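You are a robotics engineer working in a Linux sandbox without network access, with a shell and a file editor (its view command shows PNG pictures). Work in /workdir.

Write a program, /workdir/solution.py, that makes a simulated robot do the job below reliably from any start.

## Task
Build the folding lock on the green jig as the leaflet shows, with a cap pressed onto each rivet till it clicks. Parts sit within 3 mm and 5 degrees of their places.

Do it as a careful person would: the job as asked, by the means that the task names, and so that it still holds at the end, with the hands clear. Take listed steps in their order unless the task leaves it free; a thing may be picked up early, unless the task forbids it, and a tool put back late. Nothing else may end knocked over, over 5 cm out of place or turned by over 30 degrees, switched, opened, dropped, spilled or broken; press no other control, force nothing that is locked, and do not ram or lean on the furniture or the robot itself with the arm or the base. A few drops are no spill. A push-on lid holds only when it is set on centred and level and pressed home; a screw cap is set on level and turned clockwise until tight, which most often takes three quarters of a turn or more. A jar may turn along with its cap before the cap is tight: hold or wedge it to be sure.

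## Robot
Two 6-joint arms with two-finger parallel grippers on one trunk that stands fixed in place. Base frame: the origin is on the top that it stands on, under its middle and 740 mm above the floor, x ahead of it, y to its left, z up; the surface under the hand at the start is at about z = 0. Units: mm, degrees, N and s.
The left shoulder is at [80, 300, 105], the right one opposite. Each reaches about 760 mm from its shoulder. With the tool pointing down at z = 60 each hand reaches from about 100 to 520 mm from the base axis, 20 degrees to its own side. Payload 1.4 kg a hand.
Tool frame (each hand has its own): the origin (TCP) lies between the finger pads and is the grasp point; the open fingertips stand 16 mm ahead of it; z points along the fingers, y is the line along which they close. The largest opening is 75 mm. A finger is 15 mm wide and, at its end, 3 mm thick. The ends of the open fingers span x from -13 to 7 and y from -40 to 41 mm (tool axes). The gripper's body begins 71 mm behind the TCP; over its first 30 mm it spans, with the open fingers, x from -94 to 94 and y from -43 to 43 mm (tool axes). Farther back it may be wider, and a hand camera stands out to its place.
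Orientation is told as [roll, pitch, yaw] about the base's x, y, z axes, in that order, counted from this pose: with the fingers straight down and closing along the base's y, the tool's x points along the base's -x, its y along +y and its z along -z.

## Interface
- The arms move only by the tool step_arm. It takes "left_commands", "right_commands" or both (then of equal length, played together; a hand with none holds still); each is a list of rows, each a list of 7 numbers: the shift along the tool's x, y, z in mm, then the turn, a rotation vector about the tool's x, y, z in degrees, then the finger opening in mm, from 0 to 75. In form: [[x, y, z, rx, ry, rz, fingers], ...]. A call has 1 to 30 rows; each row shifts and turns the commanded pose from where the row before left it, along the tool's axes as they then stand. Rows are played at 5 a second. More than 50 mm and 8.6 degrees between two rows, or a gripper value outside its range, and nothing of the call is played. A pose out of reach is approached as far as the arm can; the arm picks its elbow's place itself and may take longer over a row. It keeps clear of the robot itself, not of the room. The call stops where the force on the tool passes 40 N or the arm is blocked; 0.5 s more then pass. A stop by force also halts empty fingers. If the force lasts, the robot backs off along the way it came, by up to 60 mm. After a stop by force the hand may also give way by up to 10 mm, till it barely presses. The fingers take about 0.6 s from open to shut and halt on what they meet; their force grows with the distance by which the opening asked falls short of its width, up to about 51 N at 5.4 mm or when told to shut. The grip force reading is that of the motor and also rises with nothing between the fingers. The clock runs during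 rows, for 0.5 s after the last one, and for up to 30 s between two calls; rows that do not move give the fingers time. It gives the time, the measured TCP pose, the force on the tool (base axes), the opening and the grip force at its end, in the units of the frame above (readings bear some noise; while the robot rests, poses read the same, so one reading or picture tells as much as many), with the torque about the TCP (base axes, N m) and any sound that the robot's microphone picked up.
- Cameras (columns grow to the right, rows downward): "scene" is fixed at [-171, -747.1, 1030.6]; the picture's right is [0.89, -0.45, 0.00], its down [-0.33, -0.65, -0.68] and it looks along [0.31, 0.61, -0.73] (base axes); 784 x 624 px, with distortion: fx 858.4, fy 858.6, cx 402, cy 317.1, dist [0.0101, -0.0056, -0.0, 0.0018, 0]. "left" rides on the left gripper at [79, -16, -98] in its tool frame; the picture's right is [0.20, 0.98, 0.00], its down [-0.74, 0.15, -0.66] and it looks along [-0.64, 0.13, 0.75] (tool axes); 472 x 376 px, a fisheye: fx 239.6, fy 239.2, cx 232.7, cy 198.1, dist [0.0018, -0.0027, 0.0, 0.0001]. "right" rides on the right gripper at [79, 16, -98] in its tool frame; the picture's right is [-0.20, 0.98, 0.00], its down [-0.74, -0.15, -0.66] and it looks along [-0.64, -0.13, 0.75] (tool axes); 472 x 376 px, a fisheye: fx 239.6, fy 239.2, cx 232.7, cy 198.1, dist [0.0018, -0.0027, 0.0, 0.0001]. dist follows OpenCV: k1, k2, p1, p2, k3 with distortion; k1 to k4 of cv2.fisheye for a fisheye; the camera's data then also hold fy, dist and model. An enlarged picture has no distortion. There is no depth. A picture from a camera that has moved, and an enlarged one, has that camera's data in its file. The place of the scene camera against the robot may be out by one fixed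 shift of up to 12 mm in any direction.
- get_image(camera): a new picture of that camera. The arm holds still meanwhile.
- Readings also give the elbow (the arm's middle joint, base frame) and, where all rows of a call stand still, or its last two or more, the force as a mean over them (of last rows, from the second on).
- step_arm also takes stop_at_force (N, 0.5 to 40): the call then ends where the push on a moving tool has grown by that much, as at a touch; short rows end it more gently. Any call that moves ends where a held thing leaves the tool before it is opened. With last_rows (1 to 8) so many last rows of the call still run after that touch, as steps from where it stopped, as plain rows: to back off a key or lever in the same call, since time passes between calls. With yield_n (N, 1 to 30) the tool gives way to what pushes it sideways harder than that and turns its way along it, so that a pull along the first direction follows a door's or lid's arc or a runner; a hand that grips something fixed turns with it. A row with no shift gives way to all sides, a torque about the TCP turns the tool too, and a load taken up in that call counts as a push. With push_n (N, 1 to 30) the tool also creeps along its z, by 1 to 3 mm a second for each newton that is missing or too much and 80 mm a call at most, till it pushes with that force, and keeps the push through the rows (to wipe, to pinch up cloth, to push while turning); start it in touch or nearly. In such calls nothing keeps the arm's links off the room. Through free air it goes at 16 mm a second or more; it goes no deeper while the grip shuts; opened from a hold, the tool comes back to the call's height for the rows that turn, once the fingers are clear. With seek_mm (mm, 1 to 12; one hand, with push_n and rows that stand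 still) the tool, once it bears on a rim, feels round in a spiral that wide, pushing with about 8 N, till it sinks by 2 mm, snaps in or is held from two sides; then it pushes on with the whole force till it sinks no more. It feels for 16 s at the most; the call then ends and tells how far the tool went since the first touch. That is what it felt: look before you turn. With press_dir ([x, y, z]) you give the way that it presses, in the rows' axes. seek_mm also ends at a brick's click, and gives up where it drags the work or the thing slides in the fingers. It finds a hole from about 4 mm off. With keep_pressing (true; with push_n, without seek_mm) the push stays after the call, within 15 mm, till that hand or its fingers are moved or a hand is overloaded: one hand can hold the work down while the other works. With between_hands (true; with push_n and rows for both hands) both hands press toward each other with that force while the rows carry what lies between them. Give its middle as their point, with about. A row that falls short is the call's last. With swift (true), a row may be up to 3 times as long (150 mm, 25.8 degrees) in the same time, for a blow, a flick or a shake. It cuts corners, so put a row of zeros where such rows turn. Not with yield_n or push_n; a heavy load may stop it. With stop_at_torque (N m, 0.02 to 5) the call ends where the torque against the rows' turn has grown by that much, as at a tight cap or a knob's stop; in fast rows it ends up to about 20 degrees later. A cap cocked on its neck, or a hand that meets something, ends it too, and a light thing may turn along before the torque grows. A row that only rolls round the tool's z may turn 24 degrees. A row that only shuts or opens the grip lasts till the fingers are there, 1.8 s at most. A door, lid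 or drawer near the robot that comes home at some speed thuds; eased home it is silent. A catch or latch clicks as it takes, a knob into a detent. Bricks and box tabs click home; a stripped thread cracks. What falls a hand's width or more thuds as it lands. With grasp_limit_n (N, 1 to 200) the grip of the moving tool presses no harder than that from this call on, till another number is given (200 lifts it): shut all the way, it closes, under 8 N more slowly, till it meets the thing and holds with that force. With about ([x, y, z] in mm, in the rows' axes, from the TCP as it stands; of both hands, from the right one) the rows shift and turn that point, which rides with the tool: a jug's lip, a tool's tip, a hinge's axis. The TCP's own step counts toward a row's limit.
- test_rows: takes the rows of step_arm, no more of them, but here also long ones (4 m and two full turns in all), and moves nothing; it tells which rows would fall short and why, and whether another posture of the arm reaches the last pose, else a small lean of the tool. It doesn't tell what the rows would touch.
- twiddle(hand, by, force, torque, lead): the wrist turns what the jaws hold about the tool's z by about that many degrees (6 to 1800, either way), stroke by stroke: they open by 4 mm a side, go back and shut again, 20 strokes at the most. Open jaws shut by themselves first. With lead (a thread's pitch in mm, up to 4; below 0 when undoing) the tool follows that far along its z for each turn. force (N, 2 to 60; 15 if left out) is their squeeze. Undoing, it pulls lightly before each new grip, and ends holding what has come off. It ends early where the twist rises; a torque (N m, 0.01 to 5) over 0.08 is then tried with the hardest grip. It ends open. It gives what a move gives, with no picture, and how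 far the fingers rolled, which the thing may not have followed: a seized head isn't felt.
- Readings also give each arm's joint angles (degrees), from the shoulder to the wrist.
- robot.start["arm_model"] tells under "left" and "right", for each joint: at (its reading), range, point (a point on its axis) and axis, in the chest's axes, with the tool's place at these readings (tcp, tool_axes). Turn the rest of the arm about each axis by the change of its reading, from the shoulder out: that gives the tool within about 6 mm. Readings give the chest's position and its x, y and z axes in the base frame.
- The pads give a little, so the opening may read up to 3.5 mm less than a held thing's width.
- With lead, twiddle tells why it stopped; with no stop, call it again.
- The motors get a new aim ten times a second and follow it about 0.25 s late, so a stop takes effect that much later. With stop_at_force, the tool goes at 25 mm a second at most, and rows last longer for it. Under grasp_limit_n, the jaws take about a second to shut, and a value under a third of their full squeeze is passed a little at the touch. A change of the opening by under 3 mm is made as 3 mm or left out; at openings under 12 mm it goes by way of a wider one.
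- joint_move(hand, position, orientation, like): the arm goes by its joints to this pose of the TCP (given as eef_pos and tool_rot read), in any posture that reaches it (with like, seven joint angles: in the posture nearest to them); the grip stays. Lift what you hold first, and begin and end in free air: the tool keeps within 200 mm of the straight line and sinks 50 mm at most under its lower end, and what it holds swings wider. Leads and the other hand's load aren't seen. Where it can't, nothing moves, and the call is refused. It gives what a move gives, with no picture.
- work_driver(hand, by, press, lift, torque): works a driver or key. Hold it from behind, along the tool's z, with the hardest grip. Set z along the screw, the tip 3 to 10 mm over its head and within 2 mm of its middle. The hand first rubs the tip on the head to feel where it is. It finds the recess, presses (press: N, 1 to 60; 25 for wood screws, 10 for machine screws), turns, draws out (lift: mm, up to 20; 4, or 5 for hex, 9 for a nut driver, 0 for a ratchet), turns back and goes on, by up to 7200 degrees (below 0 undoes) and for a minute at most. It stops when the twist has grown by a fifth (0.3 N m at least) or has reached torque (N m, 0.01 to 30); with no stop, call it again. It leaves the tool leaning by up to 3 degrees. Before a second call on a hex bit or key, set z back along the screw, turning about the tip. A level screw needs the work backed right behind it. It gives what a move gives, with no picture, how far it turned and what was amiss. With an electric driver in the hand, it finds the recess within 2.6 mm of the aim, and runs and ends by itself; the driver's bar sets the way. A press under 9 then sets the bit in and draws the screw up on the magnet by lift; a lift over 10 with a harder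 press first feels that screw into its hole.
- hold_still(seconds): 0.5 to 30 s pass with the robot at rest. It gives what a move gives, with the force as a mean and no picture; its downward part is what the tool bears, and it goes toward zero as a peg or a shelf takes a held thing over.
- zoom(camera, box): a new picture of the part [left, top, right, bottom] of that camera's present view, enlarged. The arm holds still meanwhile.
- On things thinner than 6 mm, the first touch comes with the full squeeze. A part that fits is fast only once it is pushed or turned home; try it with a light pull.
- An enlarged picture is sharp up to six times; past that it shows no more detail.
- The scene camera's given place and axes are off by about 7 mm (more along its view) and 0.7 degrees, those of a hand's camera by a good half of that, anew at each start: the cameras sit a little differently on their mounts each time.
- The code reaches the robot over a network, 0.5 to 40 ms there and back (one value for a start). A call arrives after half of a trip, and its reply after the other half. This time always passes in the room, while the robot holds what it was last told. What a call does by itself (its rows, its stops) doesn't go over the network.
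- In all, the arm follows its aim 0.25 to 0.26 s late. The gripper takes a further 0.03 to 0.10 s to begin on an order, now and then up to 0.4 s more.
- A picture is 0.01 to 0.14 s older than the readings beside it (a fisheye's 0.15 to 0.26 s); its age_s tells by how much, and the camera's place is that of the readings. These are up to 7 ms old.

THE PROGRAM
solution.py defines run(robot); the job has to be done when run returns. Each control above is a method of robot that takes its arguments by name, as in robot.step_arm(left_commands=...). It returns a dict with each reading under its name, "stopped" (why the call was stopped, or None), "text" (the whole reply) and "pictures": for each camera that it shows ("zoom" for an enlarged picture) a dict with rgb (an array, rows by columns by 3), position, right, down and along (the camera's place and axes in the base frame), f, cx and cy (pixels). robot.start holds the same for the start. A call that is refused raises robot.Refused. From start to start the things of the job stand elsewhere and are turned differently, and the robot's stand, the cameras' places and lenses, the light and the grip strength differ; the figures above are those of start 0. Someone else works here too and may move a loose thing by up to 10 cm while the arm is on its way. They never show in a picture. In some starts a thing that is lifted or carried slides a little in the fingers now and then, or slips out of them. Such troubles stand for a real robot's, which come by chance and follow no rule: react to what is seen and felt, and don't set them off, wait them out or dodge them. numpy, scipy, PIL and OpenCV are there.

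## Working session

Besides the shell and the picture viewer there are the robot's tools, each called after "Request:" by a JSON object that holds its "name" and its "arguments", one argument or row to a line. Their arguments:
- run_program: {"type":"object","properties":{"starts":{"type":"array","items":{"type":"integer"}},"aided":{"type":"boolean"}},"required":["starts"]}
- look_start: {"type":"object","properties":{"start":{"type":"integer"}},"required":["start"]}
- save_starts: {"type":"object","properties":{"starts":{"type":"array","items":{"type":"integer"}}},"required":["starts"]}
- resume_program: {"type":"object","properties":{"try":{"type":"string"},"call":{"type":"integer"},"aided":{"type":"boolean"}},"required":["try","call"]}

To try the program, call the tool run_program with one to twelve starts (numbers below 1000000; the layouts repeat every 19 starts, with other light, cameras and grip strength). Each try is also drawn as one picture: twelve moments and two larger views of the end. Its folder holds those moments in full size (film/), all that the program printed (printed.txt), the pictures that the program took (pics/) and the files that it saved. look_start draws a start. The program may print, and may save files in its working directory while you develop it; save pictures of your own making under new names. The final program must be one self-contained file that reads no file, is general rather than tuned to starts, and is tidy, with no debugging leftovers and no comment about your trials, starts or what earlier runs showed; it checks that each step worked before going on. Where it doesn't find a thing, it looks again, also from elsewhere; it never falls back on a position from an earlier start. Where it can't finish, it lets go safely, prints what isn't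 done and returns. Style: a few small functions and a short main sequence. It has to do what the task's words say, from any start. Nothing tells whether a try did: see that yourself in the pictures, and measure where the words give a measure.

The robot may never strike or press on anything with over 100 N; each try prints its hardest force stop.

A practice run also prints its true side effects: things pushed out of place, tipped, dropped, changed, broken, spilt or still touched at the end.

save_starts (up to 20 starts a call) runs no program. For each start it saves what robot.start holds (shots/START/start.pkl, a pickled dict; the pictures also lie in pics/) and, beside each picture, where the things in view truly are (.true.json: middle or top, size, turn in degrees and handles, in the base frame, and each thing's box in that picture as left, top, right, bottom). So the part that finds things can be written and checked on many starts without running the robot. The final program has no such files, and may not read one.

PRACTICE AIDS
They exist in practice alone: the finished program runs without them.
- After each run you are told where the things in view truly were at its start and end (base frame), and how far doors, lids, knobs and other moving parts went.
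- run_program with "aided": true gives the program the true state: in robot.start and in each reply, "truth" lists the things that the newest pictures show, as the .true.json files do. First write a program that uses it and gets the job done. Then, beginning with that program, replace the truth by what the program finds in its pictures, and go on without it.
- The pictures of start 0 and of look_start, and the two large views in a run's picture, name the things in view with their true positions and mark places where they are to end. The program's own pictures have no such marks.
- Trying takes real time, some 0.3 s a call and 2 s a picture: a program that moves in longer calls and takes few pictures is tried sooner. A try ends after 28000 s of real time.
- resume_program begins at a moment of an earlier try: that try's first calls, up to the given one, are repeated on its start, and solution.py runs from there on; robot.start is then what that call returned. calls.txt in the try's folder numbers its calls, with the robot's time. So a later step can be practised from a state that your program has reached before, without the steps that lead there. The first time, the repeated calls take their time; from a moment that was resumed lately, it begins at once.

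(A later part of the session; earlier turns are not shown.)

View /workdir/tmp/m1.png

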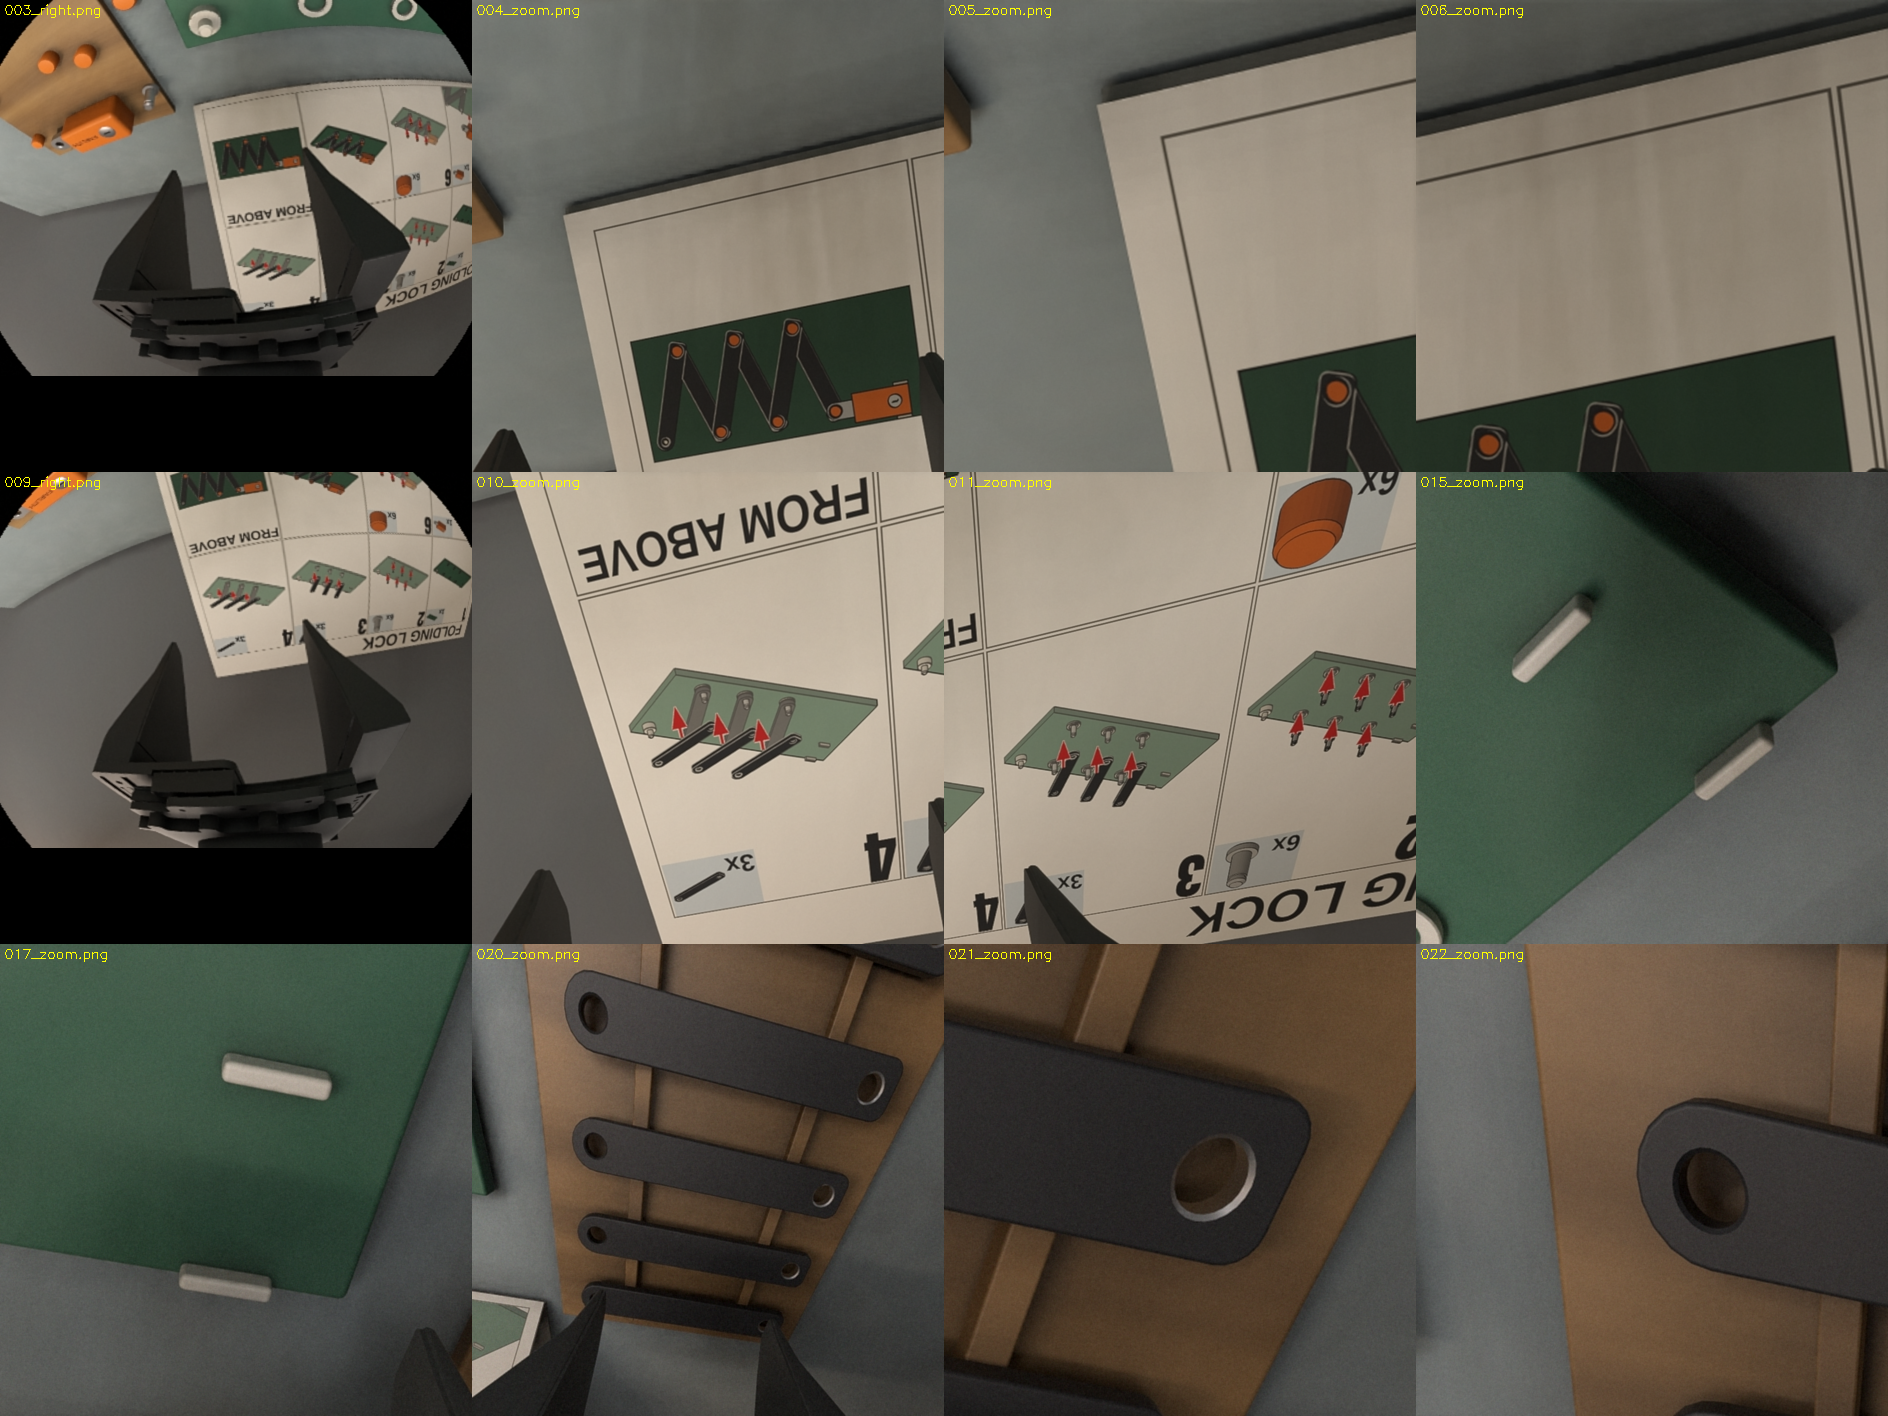

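```bash
cd /workdir && ls -la . dev runs tmp | head -150 && cat dev/base.py
```

```text
.:
total 72
drwxr-xr-x  8 agent agent 4096 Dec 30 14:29 .
drwxr-xr-x 22 root  root  4096 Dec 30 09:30 ..
-rw-r--r--  1 agent agent 1813 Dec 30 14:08 an1.py
-rw-r--r--  1 agent agent 1738 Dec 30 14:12 an2.py
-rw-r--r--  1 agent agent 2017 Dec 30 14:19 an3.py
-rw-r--r--  1 agent agent 1713 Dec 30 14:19 an4.py
-rw-r--r--  1 agent agent 1759 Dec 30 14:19 an4b.py
-rw-r--r--  1 agent agent  880 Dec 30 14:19 an5.py
drwxr-xr-x  2 agent agent 4096 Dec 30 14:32 dev
-rw-r--r--  1 agent agent  672 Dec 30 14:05 mont.py
drwxr-xr-x  2 agent agent 4096 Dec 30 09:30 pics
drwxr-xr-x 11 agent agent 4096 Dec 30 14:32 runs
drwxr-xr-x 40 agent agent 4096 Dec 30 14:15 shots
-rw-r--r--  1 agent agent  686 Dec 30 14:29 showlog.py
-rw-r--r--  1 agent agent 6611 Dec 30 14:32 solution.py
drwxr-xr-x  3 agent agent 4096 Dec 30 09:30 start0
drwxr-xr-x  2 agent agent 4096 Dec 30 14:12 tmp

dev:
total 40
drwxr-xr-x 2 agent agent 4096 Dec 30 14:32 .
drwxr-xr-x 8 agent agent 4096 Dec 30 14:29 ..
-rw-r--r-- 1 agent agent 3699 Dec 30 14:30 base.py
-rw-r--r-- 1 agent agent 1304 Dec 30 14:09 e1.py
-rw-r--r-- 1 agent agent 2239 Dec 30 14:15 e2.py
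-rw-r--r-- 1 agent agent 1559 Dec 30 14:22 e3.py
-rw-r--r-- 1 agent agent 3167 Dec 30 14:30 e4.py
-rw-r--r-- 1 agent agent 2032 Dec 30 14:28 e4lib.py
-rw-r--r-- 1 agent agent  880 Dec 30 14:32 e5.py
-rw-r--r-- 1 agent agent 2334 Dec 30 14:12 vis0.py

runs:
total 44
drwxr-xr-x 11 agent agent 4096 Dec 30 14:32 .
drwxr-xr-x  8 agent agent 4096 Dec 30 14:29 ..
drwxr-xr-x  4 agent agent 4096 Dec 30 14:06 002_start17
drwxr-xr-x  4 agent agent 4096 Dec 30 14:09 003_start17
drwxr-xr-x  4 agent agent 4096 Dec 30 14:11 004_start17
drwxr-xr-x  4 agent agent 4096 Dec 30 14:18 006_start28
drwxr-xr-x  4 agent agent 4096 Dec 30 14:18 006_start36
drwxr-xr-x  4 agent agent 4096 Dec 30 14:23 007_start36
drwxr-xr-x  4 agent agent 4096 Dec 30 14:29 008_start36
drwxr-xr-x  4 agent agent 4096 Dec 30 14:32 009_start36
drwxr-xr-x  4 agent agent 4096 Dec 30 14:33 010_start36

tmp:
total 7596
drwxr-xr-x 2 agent agent    4096 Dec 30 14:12 .
drwxr-xr-x 8 agent agent    4096 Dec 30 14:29 ..
-rw-r--r-- 1 agent agent 3090221 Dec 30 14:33 m1.png
-rw-r--r-- 1 agent agent 2044897 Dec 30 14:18 m2.png
-rw-r--r-- 1 agent agent 2189389 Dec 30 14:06 m3.png
-rw-r--r-- 1 agent agent  435767 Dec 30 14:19 obs.pkl
import time, pickle
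import numpy as np, cv2
from scipy.spatial.transform import Rotation as Rot
np.set_printoptions(precision=2,suppress=True,linewidth=180)
DOWN=np.diag([-1.,1,-1])
BASE={'left':np.array([60.,300,105]),'right':np.array([60.,-300,105])}
LIM=np.radians([[-148,148],[-88,118],[2,175],[-88,88],[-88,88],[-118,118]])
def rx(a): c,s=np.cos(a),np.sin(a); return np.array([[1,0,0],[0,c,-s],[0,s,c]])
def ry(a): c,s=np.cos(a),np.sin(a); return np.array([[c,0,s],[0,1,0],[-s,0,c]])
def rz(a): c,s=np.cos(a),np.sin(a); return np.array([[c,-s,0],[s,c,0],[0,0,1]])
def pose(p,R):
    T=np.eye(4);T[:3,:3]=R;T[:3,3]=p;return T
def tool(p,yaw=0,pitch=0,roll=0):
    return pose(p,rz(np.radians(yaw))@ry(np.radians(pitch))@rx(np.radians(roll))@DOWN)
def fk(h,q):
    R=rz(q[0]);p=BASE[h]+R@[20,0,0]
    R=R@ry(q[1]);p=p+R@[0,0,264]
    R=R@ry(q[2]-np.pi/2);p=p+R@[245,0,60]
    R=R@ry(q[3]-np.pi/2);p=p+R@[0,0,-74]
    R=R@rx(q[4])@rz(q[5])@DOWN
    return pose(p+R@[44,0,166.3],R)
def ik(h,T):
    R=T[:3,:3];w=T[:3,3]-R@[44,0,166.3]-BASE[h]
    q0=np.arctan2(w[1],w[0]);M=rz(-q0)@R@DOWN
    phi=np.arctan2(M[0,2],M[2,2]);a=-np.arcsin(np.clip(M[1,2],-1,1));b=np.arctan2(M[1,0],M[1,1])
    x=np.hypot(w[0],w[1])-20+74*np.sin(phi);z=w[2]+74*np.cos(phi)
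    L1,L2=264,np.hypot(245,60);d=np.hypot(x,z)
    if d>L1+L2-1 or d<30: return None
    q1=np.arctan2(x,z)-np.arccos((L1*L1+d*d-L2*L2)/(2*L1*d))
    q2=np.pi-np.arccos((L1*L1+L2*L2-d*d)/(2*L1*L2))+np.arctan2(60,245)
    return np.array([q0,q1,q2,phi+np.pi-q1-q2,a,b])
def margin(q): return -1 if q is None else np.degrees(min((q-LIM[:,0]).min(),(LIM[:,1]-q).min()))
def read(r,h): return pose(r[h+'_eef_pos'],Rot.from_euler('xyz',r[h+'_tool_rot'],degrees=True).as_matrix()@DOWN)
def row(A,B,g):
    D=np.linalg.inv(A)@B
    return [*map(float,D[:3,3]),*map(float,Rot.from_matrix(D[:3,:3]).as_rotvec(degrees=True)),float(g)]
def err(A,B):
    return np.r_[B[:3,3]-A[:3,3],Rot.from_matrix(B[:3,:3]@A[:3,:3].T).as_rotvec(degrees=True)]
class Log:
    def __init__(s,robot): s.r=robot;s.log=[];s.Refused=robot.Refused;s.start=robot.start;s.tag=None;s.log.append(('start',{},s.strip(robot.start),None))
    def strip(s,r): return {k:(v if k!='pictures' else {c:{a:b for a,b in p.items() if a!='rgb'} for c,p in v.items()}) for k,v in r.items()}
    def __getattr__(s,n):
        def f(**k):
            r=getattr(s.r,n)(**k);s.log.append((n,k,s.strip(r),s.tag));return r
        return f
    def save(s): pickle.dump(s.log,open('log.pkl','wb'))
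class Arm:
    def __init__(s,robot,h):
        s.robot,s.h=robot,h;s.r=robot.start;s.cmd=read(s.r,h);s.g=75
    @property
    def T(s): return read(s.r,s.h)
    def rows(s,rows,**k):
        for i in range(0,len(rows),30):
            s.r=s.robot.step_arm(**{s.h+'_commands':rows[i:i+30]},**k)
            if 'out of reach' in s.r['text']: print(s.r['text'].split('\n')[-1]);s.cmd=s.T;break
            if s.r['stopped']: print('STOP',s.r['stopped']);break
        return s.r
    def go(s,T,step=30,turn=6,g=None,wait=1,**k):
        if g is not None: s.g=g
        a,b=ik(s.h,s.cmd),ik(s.h,T)
        assert margin(b)>0,(margin(b),b)
        n=1
        while True:
            P=[s.cmd]+[fk(s.h,a+(b-a)*t) for t in np.arange(1,n+1)/n]
            R=[row(A,B,s.g) for A,B in zip(P,P[1:])]
            if max(np.linalg.norm(r[:3]) for r in R)<=step and max(np.linalg.norm(r[3:6]) for r in R)<=turn:break
            n+=1
        s.cmd=T
        return s.rows(R+[[0,0,0,0,0,0,s.g]]*wait,**k)
    def show(s,m=''):
        print(m,'t',s.r['t'],'pos',s.T[:3,3],'err',err(s.cmd,s.T),'F',s.r[s.h+'_contact_force'],'open',s.r[s.h+'_opening'],s.r[s.h+'_grip_force'], 'dq',np.degrees(ik(s.h,s.T)-ik(s.h,s.cmd)))
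```

```bash
cd /workdir && cat dev/e4lib.py dev/vis0.py dev/e5.py; cat dev/an3.py dev/an4b.py
```

```text
def frames(h,q):
    R=rz(q[0]);p0=BASE[h];p1=p0+R@[20,0,0];ay=R[:,1]
    R=R@ry(q[1]);p2=p1+R@[0,0,264]
    R=R@ry(q[2]-np.pi/2);p3=p2+R@[245,0,60]
    R=R@ry(q[3]-np.pi/2);p4=p3+R@[0,0,-74];ax=R[:,0]
    R=R@rx(q[4]);az=R[:,2];R=R@rz(q[5])@DOWN
    return [p0,p1,p2,p3,p4,p4],[np.array([0,0,1.]),ay,ay,ay,ax,az],pose(p4+R@[44,0,166.3],R)
def grav(h,q):
    P,A,T=frames(h,q)
    M=[(1.5,(P[1]+P[2])/2,1),(1.0,(P[2]+P[3])/2,2),(.47,(P[3]+P[4])/2,3),(.4,P[4],4),(.7,P[4]+T[:3,2]*65,5)]
    return np.array([sum(m*np.cross(c-P[j],[0,0,-9.81])@A[j] for m,c,l in M if l>=j) for j in range(6)])/1000
def mv(T,x): return pose(T[:3,3]+x[:3],Rot.from_rotvec(x[3:6],degrees=True).as_matrix()@T[:3,:3])
def sh(d): return pose(d,np.eye(3))
class CArm(Arm):
    def __init__(s,robot,h,x):
        super().__init__(robot,h);s.x=np.array(x,float);p=robot.start['pictures'][h];s.p=p
        s.mount=mv(np.linalg.inv(s.T)@pose(p['position'],np.array([p['right'],p['down'],p['along']]).T),s.x[12:18])
    def d(s,q): return np.radians(s.x[:6]+s.x[6:12]*grav(s.h,q))
    @property
    def true(s): q=ik(s.h,s.T);return fk(s.h,q+s.d(q))
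    def to(s,T,settle=0,**k):
        q=ik(s.h,T);s.go(fk(s.h,q-s.d(q-s.d(q))),**k)
        for i in range(settle):
            e=err(T,s.true)[:3]
            if np.abs(e[:2]).max()<.35 and abs(e[2])<.7: break
            s.go(sh(-.6*e)@s.cmd,wait=0)
        print('to',T[:3,3],err(T,s.true),s.r[s.h+'_opening'],s.r[s.h+'_contact_force'],s.r.get('sound'))
    def snap(s,P,w,tag):
        C=s.true@s.mount;c=(np.array(P)-C[:3,3])@C[:3,:3];r=np.hypot(*c[:2]);u=c[:2]/r*np.arctan2(r,c[2])*s.p['f']+[s.p['cx'],s.p['cy']]
        w=w/np.linalg.norm(c)*s.p['f'];u=np.clip(u,w,[471-w,375-w])
        s.robot.tag=(tag,C,s.true,s.r[s.h+'_opening']);s.robot.zoom(camera=s.h,box=[int(x) for x in(*(u-w),*(u+w))]);s.robot.tag=None
X36={'right':[0.38,0.26,-1,-1.09,-.5,4.97,0,.02,.2,.42,.43,0,-1.07,-3.36,-4.69,.24,-.18,.06],'left':[0.78,0.42,-2.64,1.17,0.42,0.51,0,0.02,0.44,0.36,1.29,0,5.85,1.12,-3.52,-0.46,-0.09,-0.12]}
import json,glob,os,sys,pickle
sys.path.insert(0,'/workdir/dev')
from base import *
from scipy.optimize import least_squares
class View:
    def __init__(s,pic,T=None):
        s.pic=pic;s.rgb=pic['rgb'];s.f=pic['f'];s.fy=pic.get('fy',s.f);s.cx=pic['cx'];s.cy=pic['cy'];s.model=pic.get('model');s.dist=pic.get('dist')
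        R=np.array([pic['right'],pic['down'],pic['along']]).T;U,_,V=np.linalg.svd(R)
        s.read=pose(pic['position'],U@V);s.T=s.read.copy() if T is None else T
    def project(s,P,T=None):
        T=s.T if T is None else T
        c=(np.asarray(P,float)-T[:3,3])@T[:3,:3];x,y,z=c[...,0],c[...,1],c[...,2]
        if s.model=='fisheye':
            r=np.hypot(x,y)+1e-12;t=np.arctan2(r,z);k=s.dist;t2=t*t
            d=t*(1+t2*(k[0]+t2*(k[1]+t2*(k[2]+t2*k[3]))))/r;x,y=x*d,y*d
        else:
            z=np.maximum(z,1e-3);x,y=x/z,y/z
            if s.model=='radial':
                k1,k2,p1,p2,k3=s.dist;r=x*x+y*y;d=1+r*(k1+r*(k2+r*k3))
                x,y=x*d+2*p1*x*y+p2*(r+2*x*x),y*d+p1*(r+2*y*y)+2*p2*x*y
        return np.stack([x*s.f+s.cx,y*s.fy+s.cy],-1)
    def bearing(s,uv):
        uv=np.asarray(uv,float);x=(uv[...,0]-s.cx)/s.f;y=(uv[...,1]-s.cy)/s.fy
        if s.model=='fisheye':
            d=np.hypot(x,y)+1e-12;t=d.copy();k=s.dist
            for _ in range(5): t2=t*t;t=d/(1+t2*(k[0]+t2*(k[1]+t2*(k[2]+t2*k[3]))))
            return np.stack([x/d*np.sin(t),y/d*np.sin(t),np.cos(t)],-1)
        v=np.stack([x,y,np.ones_like(x)],-1);return v/np.linalg.norm(v,axis=-1,keepdims=True)
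    def hit(s,uv,z):
        d=s.bearing(uv)@s.T[:3,:3].T;p=s.T[:3,3];return p+d*((z-p[2])/d[...,2:])
    def top(s,c,half,res,z,img=None,interp=cv2.INTER_LINEAR):
        n=int(half/res);g=np.arange(-n,n+1)*res
        P=np.stack(np.broadcast_arrays(c[0]+g[None,:],c[1]+g[:,None],z),-1)
        uv=s.project(P).astype(np.float32)
        return cv2.remap(s.rgb if img is None else img,uv[...,0],uv[...,1],interp),P
def load(f):
    d=json.load(open(f[:-4]+'.json'));d['rgb']=cv2.imread(f)[...,::-1].copy();v=View(d);v.name=f;return v
def picfiles(run,log):
    fs=sorted([f for f in glob.glob(run+'/pics/*.png') if not os.path.basename(f).startswith('000')],key=lambda f:int(os.path.basename(f).split('_')[0]))
    idx=[i for i,l in enumerate(log) if l[0] in('get_image','zoom')]
    return dict(zip(idx,fs))
def run(robot):
    robot=Log(robot)
    A=CArm(robot,'right',X36['right']);B=CArm(robot,'left',X36['left'])
    def lp(y,s): return np.array([440+s*.5,y,s*.87])
    try:
        A.to(tool((400,-150,130),0,-20));A.to(tool((400,-100,130),0,-30),wait=2);robot.get_image(camera='right')
        A.snap(lp(-100,45),60,'above');A.snap(lp(-130,45),30,'above');A.snap(lp(-70,45),30,'above')
        A.to(tool((430,-90,230),0,-55),wait=2);robot.get_image(camera='right');A.snap(lp(-100,200),70,'s4');A.snap(lp(10,200),70,'s3')
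        A.to(tool((400,-250,130),0,-20))
        g=np.array([367,229,12.]);B.to(tool(g+[-50,50,90],-60),wait=2);B.snap(g,45,'guide');B.to(tool(g+[0,-10,60],0),wait=2);B.snap(g,45,'guide')
        l=np.array([349,385,19.]);B.to(tool(l+[40,0,90],0),wait=2);B.snap(l,100,'link');B.snap(l+[0,64,0],30,'link');B.snap(l+[0,-64,0],30,'link')
    finally: robot.save()cat: dev/an3.py: No such file or directory
cat: dev/an4b.py: No such file or directory
```

```bash
cd /workdir && cat an3.py an4.py an4b.py mont.py showlog.py; ls runs/010_start36/pics runs/009_start36/pics runs/008_start36/pics; cat shots/36/pics/000_scene.true.json | head -c 2500
```

```text
from dev.vis0 import *
RINGS=np.array([[-73.4+40.5*i,61.6 if i%2==0 else -59.82,15] for i in range(6)])
def tmpl(res):
    n=int(17/res);g=np.arange(-n,n+1)*res;r=np.hypot(g[None],g[:,None])
    return (np.clip((13-r)/res+.5,0,1)*np.clip((r-8.7)/res+.5,0,1)).astype(np.float32)
def find(v,c,half,res=0.25):
    im,P=v.top(c,half+17,res,c[2]);w=im[...,0].astype(np.float32)
    t=tmpl(res);m=cv2.matchTemplate(w,t,cv2.TM_CCOEFF_NORMED);_,s,_,(i,j)=cv2.minMaxLoc(m)
    if i==0 or j==0 or i==m.shape[1]-1 or j==m.shape[0]-1: return None,0
    di=.5*(m[j,i-1]-m[j,i+1])/(m[j,i-1]+m[j,i+1]-2*m[j,i]);dj=.5*(m[j-1,i]-m[j+1,i])/(m[j-1,i]+m[j+1,i]-2*m[j,i])
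    return P[j+t.shape[0]//2,i+t.shape[1]//2]+[di*res,dj*res,0],s
def mv(T,x): return pose(T[:3,3]+x[:3],Rot.from_rotvec(x[3:6],degrees=True).as_matrix()@T[:3,:3])
def collect(run):
  log=pickle.load(open(run+'/log.pkl','rb'));pf=picfiles(run,log)
  t=[t for t in log[0][2]['truth'] if 'jig' in t['name']][0]
  J=pose([*t['centre'][:2],0],rz(np.radians(t['yaw'])));W=RINGS@J[:3,:3].T+J[:3,3]
  obs=[];last=None;prev={}
  for i,(n,k,r,tag) in enumerate(log):
    if n=='step_arm':
        last=r;h=[x for x in k if x.endswith('commands')][0][:-9];rows=k[h+'_commands']
    if n=='get_image':
        h=k['camera'];v=load(pf[i]);v.T=mv(v.read,np.array([0,0,-8,0,0,0]))
        for half,thr in((33,.65),(6,.75),(2,.83)):
            F=[(j,*find(v,W[j],half)) for j in range(6)];F=[(j,v.project(p)) for j,p,s in F if s>thr]
            if len(F)<2: break
            f=lambda x: np.r_[np.concatenate([v.project(W[j],mv(v.read,x))-u for j,u in F]),x[:3]/100,x[3:]/30]
            o=least_squares(f,np.zeros(6));v.T=mv(v.read,o.x)
        T=read(last,h)
        if len(F)>=2: obs.append(dict(h=h,T=T,v=v,F=F,i=i,J=J,x=o.x,r=last))
  return obs
if __name__=='__main__':
    O={r:collect(r) for r in sys.argv[1:]}
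    for r in O:
        for o in O[r]: o['v'].rgb=None;o['v'].pic=None
        print(r,[len(o['F']) for o in O[r]])
    pickle.dump(O,open('tmp/obs.pkl','wb'))
from an3 import *
O=pickle.load(open('tmp/obs.pkl','rb'))
def frames(h,q):
    R=rz(q[0]);p0=BASE[h];p1=p0+R@[20,0,0];ay=R[:,1]
    R=R@ry(q[1]);p2=p1+R@[0,0,264]
    R=R@ry(q[2]-np.pi/2);p3=p2+R@[245,0,60]
    R=R@ry(q[3]-np.pi/2);p4=p3+R@[0,0,-74];ax=R[:,0]
    R=R@rx(q[4]);az=R[:,2];R=R@rz(q[5])@DOWN
    return [p0,p1,p2,p3,p4,p4],[np.array([0,0,1.]),ay,ay,ay,ax,az],pose(p4+R@[44,0,166.3],R)
def grav(h,q):
    P,A,T=frames(h,q)
    M=[(1.5,(P[1]+P[2])/2,1),(1.0,(P[2]+P[3])/2,2),(.47,(P[3]+P[4])/2,3),(.4,P[4],4),(.7,P[4]+T[:3,2]*65,5)]
    return np.array([sum(m*np.cross(c-P[j],[0,0,-9.81])@A[j] for m,c,l in M if l>=j) for j in range(6)])/1000
for r,obs in O.items():
  for h in('right','left'):
    ob=[o for o in obs if o['h']==h]
    mount=np.mean([np.linalg.inv(o['T'])@o['v'].read for o in ob],0);U,_,V=np.linalg.svd(mount[:3,:3]);mount[:3,:3]=U@V
    for o in ob: o['q']=ik(h,o['v'].read@np.linalg.inv(mount));o['g']=grav(h,o['q'])
    def cam(x,o,e=0): return fk(h,o['q']+np.radians(x[:6]+x[6:12]*o['g']+e))@mv(mount,x[12:18])
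    def res(x,prior=True):
        R=[]
        for o in ob:
            W=RINGS@o['J'][:3,:3].T+o['J'][:3,3];c=W.mean(0);W=(W-c)@rz(np.radians(x[20])).T+c+[x[18],x[19],0]
            T=cam(x,o);R.append(np.concatenate([o['v'].project(W[j],T)-u for j,u in o['F']]))
        return np.r_[np.concatenate(R),x[:6]/3*.4,x[6:12]/.5*.4,x[12:15]/3*.4,x[15:18]/.5*.4,x[18:21]/.3*.4] if prior else R
    o=least_squares(res,np.zeros(21),loss='soft_l1');x=o.x
    print(r,h,'off',x[:6],'sag',x[6:12],'mount',x[12:18],'jig',x[18:],'rms',np.sqrt(np.mean(np.concatenate(res(x,False))**2)))
    print('   ',np.array([np.sqrt(np.mean(a**2)) for a in res(x,False)]))
print(ob[0]['g'])
from an3 import *
exec(open('an4.py').read().split('for r,obs')[0].split('\n',1)[1])
for r,obs in O.items():
  log=pickle.load(open(r+'/log.pkl','rb'))
  for h in('right','left'):
    ob=[o for o in obs if o['h']==h and len(o['F'])>=3]
    mount=np.mean([np.linalg.inv(o['T'])@o['v'].read for o in ob],0);U,_,V=np.linalg.svd(mount[:3,:3]);mount[:3,:3]=U@V
    for o in ob:
        o['q']=ik(h,o['v'].read@np.linalg.inv(mount));o['g']=grav(h,o['q'])
        prev=[l[2] for l in log[:o['i']] if l[0]=='step_arm'][-2];o['d']=np.tanh(np.degrees(o['q']-ik(h,read(prev,h))))
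    def cam(x,o,e=0):
        T=fk(h,o['q']+np.radians(x[:6]+x[6:12]*o['g']+x[21:27]*o['d']+x[27:33]*np.tanh(o['g']/.1)+x[36:42]*(o['q']-qm)+e))@mv(mount,x[12:18])
        return pose(BASE[h],np.eye(3))@mv(np.eye(4),np.r_[0,0,x[33:36],0])@pose(-BASE[h],np.eye(3))@T
    qm=np.mean([o['q'] for o in ob],0)
    for name,on in(('base',[]),('dir',range(21,27)),('gsign',range(27,33)),('tilt',range(33,36)),('gain',range(36,42)),('all',range(21,42))):
      sig=np.r_[[3]*6,[.5]*6,[4]*3,[.5]*3,[.5]*3,[1e-4]*21];sig[list(on)]=1
      def res(x,prior=True):
        R=[]
        for o in ob:
            W=RINGS@o['J'][:3,:3].T+o['J'][:3,3];c=W.mean(0);W=(W-c)@rz(np.radians(x[20])).T+c+[x[18],x[19],0]
            T=cam(x,o);R.append(np.concatenate([o['v'].project(W[j],T)-u for j,u in o['F']]))
        return np.r_[np.concatenate(R),x/sig*.2] if prior else R
      o=least_squares(lambda y:res(y*sig),np.zeros(42),max_nfev=8);x=o.x*sig
      print(r[-2:],h,name,'rms %.3f'%np.sqrt(np.mean(np.concatenate(res(x,False))**2)),x[list(on)] if name!='all' else '')
    print('  off',x[:6],'sag',x[6:12],'mount',x[12:18],'jig',x[18:21],'\n  dir',x[21:27],'gs',x[27:33],'tilt',x[33:36],'gain',x[36:])
import sys, cv2, numpy as np
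def mont(files, out, cols=3, scale=1.0):
    ims=[cv2.imread(f) for f in files]
    h=max(i.shape[0] for i in ims); w=max(i.shape[1] for i in ims)
    rows=(len(ims)+cols-1)//cols
    M=np.zeros((rows*h,cols*w,3),np.uint8)
    for k,(i,f) in enumerate(zip(ims,files)):
        r,c=divmod(k,cols); M[r*h:r*h+i.shape[0],c*w:c*w+i.shape[1]]=i
        cv2.putText(M,f[-28:],(c*w+4,r*h+14),0,0.45,(0,255,255),1)
    if scale!=1: M=cv2.resize(M,None,fx=scale,fy=scale,interpolation=cv2.INTER_AREA if scale<1 else cv2.INTER_CUBIC)
    cv2.imwrite(out,M)
if __name__=='__main__':
    mont(sys.argv[4:],sys.argv[1],int(sys.argv[2]),float(sys.argv[3]))
import pickle,sys,numpy as np
log=pickle.load(open(sys.argv[1]+'/log.pkl','rb'));a,b=int(sys.argv[2]),int(sys.argv[3])
for i,(n,k,r,tag) in list(enumerate(log))[a:b]:
    if n in('zoom','get_image'): print(i,n,k,tag if isinstance(tag,str) else tag and tag[0]);continue
    h=[x for x in k if x.endswith('commands')];h=h[0][:-9] if h else 'right'
    extra=[l for l in r['text'].split('\n') if not l.startswith(('left_','right_','t:','chest','right joints allow','left joints allow'))]
    print(i,n,h,len(k.get(h+'_commands',[])),{a:b for a,b in k.items() if not a.endswith('commands')},r['t'],r[h+'_eef_pos'],r[h+'_tool_rot'],'F',r[h+'_contact_force'],'g',r[h+'_opening'],extra or '')
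runs/008_start36/pics:
000_left.json
000_left.png
000_right.json
000_right.png
000_scene.json
000_scene.png
003_zoom.json
003_zoom.png
010_zoom.json
010_zoom.png
012_zoom.json
012_zoom.png
019_zoom.json
019_zoom.png
022_zoom.json
022_zoom.png
025_zoom.json
025_zoom.png
029_zoom.json
029_zoom.png
033_zoom.json
033_zoom.png
039_zoom.json
039_zoom.png
042_zoom.json
042_zoom.png

runs/009_start36/pics:
000_left.json
000_left.png
000_right.json
000_right.png
000_scene.json
000_scene.png
003_zoom.json
003_zoom.png
008_zoom.json
008_zoom.png
010_zoom.json
010_zoom.png
016_zoom.json
016_zoom.png
022_zoom.json
022_zoom.png
025_zoom.json
025_zoom.png
029_zoom.json
029_zoom.png
033_zoom.json
033_zoom.png
037_zoom.json
037_zoom.png
040_zoom.json
040_zoom.png
047_zoom.json
047_zoom.png
054_zoom.json
054_zoom.png
056_zoom.json
056_zoom.png
061_zoom.json
061_zoom.png
063_zoom.json
063_zoom.png
067_zoom.json
067_zoom.png
069_zoom.json
069_zoom.png
075_zoom.json
075_zoom.png
081_zoom.json
081_zoom.png
082_zoom.json
082_zoom.png
083_zoom.json
083_zoom.png
091_zoom.json
091_zoom.png
095_zoom.json
095_zoom.png
103_zoom.json
103_zoom.png
106_zoom.json
106_zoom.png
107_zoom.json
107_zoom.png
111_zoom.json
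111_zoom.png
116_zoom.json
116_zoom.png
121_zoom.json
121_zoom.png
130_zoom.json
130_zoom.png
132_zoom.json
132_zoom.png
139_zoom.json
139_zoom.png
144_zoom.json
144_zoom.png

runs/010_start36/pics:
000_left.json
000_left.png
000_right.json
000_right.png
000_scene.json
000_scene.png
003_right.json
003_right.png
004_zoom.json
004_zoom.png
005_zoom.json
005_zoom.png
006_zoom.json
006_zoom.png
009_right.json
009_right.png
010_zoom.json
010_zoom.png
011_zoom.json
011_zoom.png
015_zoom.json
015_zoom.png
017_zoom.json
017_zoom.png
020_zoom.json
020_zoom.png
021_zoom.json
021_zoom.png
022_zoom.json
022_zoom.png
{"time_s": 0.0, "things": [{"name": "green link jig", "centre": [305.0, 65.0, 19.0], "size": [380.0, 170.0, 37.0], "yaw": -90.0, "tilt": 0, "foot_top_z": [0.0, 37.0], "box": [332, 183, 497, 360]}, {"name": "steel rivet", "centre": [265.0, -215.0, 22.0], "size": [16.0, 16.0, 25.0], "yaw": -136.0, "tilt": 0, "foot_top_z": [9.0, 34.0], "box": [468, 417, 480, 435]}, {"name": "steel rivet", "centre": [221.0, -293.0, 22.0], "size": [16.0, 16.0, 25.0], "yaw": 44.0, "tilt": 0, "foot_top_z": [9.0, 34.0], "box": [461, 481, 475, 501]}, {"name": "steel rivet", "centre": [147.0, -353.0, 7.0], "size": [16.0, 16.0, 25.0], "yaw": 97.0, "tilt": 99, "foot_top_z": [-6.0, 19.0], "box": [420, 552, 443, 571]}, {"name": "steel rivet", "centre": [424.0, -173.0, 22.0], "size": [16.0, 16.0, 25.0], "yaw": -116.0, "tilt": 0, "foot_top_z": [9.0, 34.0]}, {"name": "steel rivet", "centre": [219.0, -218.0, 22.0], "size": [16.0, 16.0, 25.0], "yaw": -4.0, "tilt": 0, "foot_top_z": [9.0, 34.0], "box": [437, 432, 449, 449]}, {"name": "steel rivet", "centre": [271.0, -300.0, 22.0], "size": [16.0, 16.0, 25.0], "yaw": 93.0, "tilt": 0, "foot_top_z": [9.0, 34.0], "box": [501, 472, 514, 491]}, {"name": "black link",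 "centre": [205.0, 385.0, 21.0], "size": [149.0, 24.0, 7.0], "yaw": -90.0, "tilt": 0, "foot_top_z": [17.0, 24.0], "box": [284, 133, 318, 187]}, {"name": "black link", "centre": [253.0, 385.0, 21.0], "size": [149.0, 24.0, 7.0], "yaw": -90.0, "tilt": 0, "foot_top_z": [17.0, 24.0], "box": [308, 127, 344, 180]}, {"name": "black link", "centre": [301.0, 385.0, 21.0], "size": [149.0, 24.0, 7.0], "yaw": -90.0, "tilt": 0, "foot_top_z": [17.0, 24.0], "box": [333, 121, 371, 174]}, {"name": "black link", "centre": [349.0, 385.0, 21.0], "size": [149.0, 24.0, 7.0], "yaw": -90.0, "tilt": 0, "foot_top_z": [17.0, 24.0], "box": [358, 115, 396, 168]}, {"name": "black link", "centre": [397.0, 385.0, 21.0], "size": [149.0, 24.0, 7.0], "yaw": -90.0, "tilt": 0, "foot_top_z": [17.0, 24.0], "box": [382, 110, 421, 161]}, {"name": "black link", "centre": [445.0, 385.0, 21.0], "size": [149.0, 24.0, 7.0], "yaw": -90.0, "tilt": 0, "foot_top_z": [17.0, 24.0], "box": [405, 106, 446, 155]}, {"name": "orange lock head", "centre": [433.0, -261.0, 24.0], "size": [111.0, 40.0, 30.0], "yaw": -89.0, "tilt": 0, "foot_top_z": [9.0, 39.0], "box": [571, 372, 638, 450]}, {"name": "orange rivet cap", "centre": [330.0, -151.0, 6.0], "size": [18.0, 18.0, 13.0], "yaw": 172.0, "tilt": 0, "foot_top_z": [0.0, 13.0]}, {"name": "orange riv
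```

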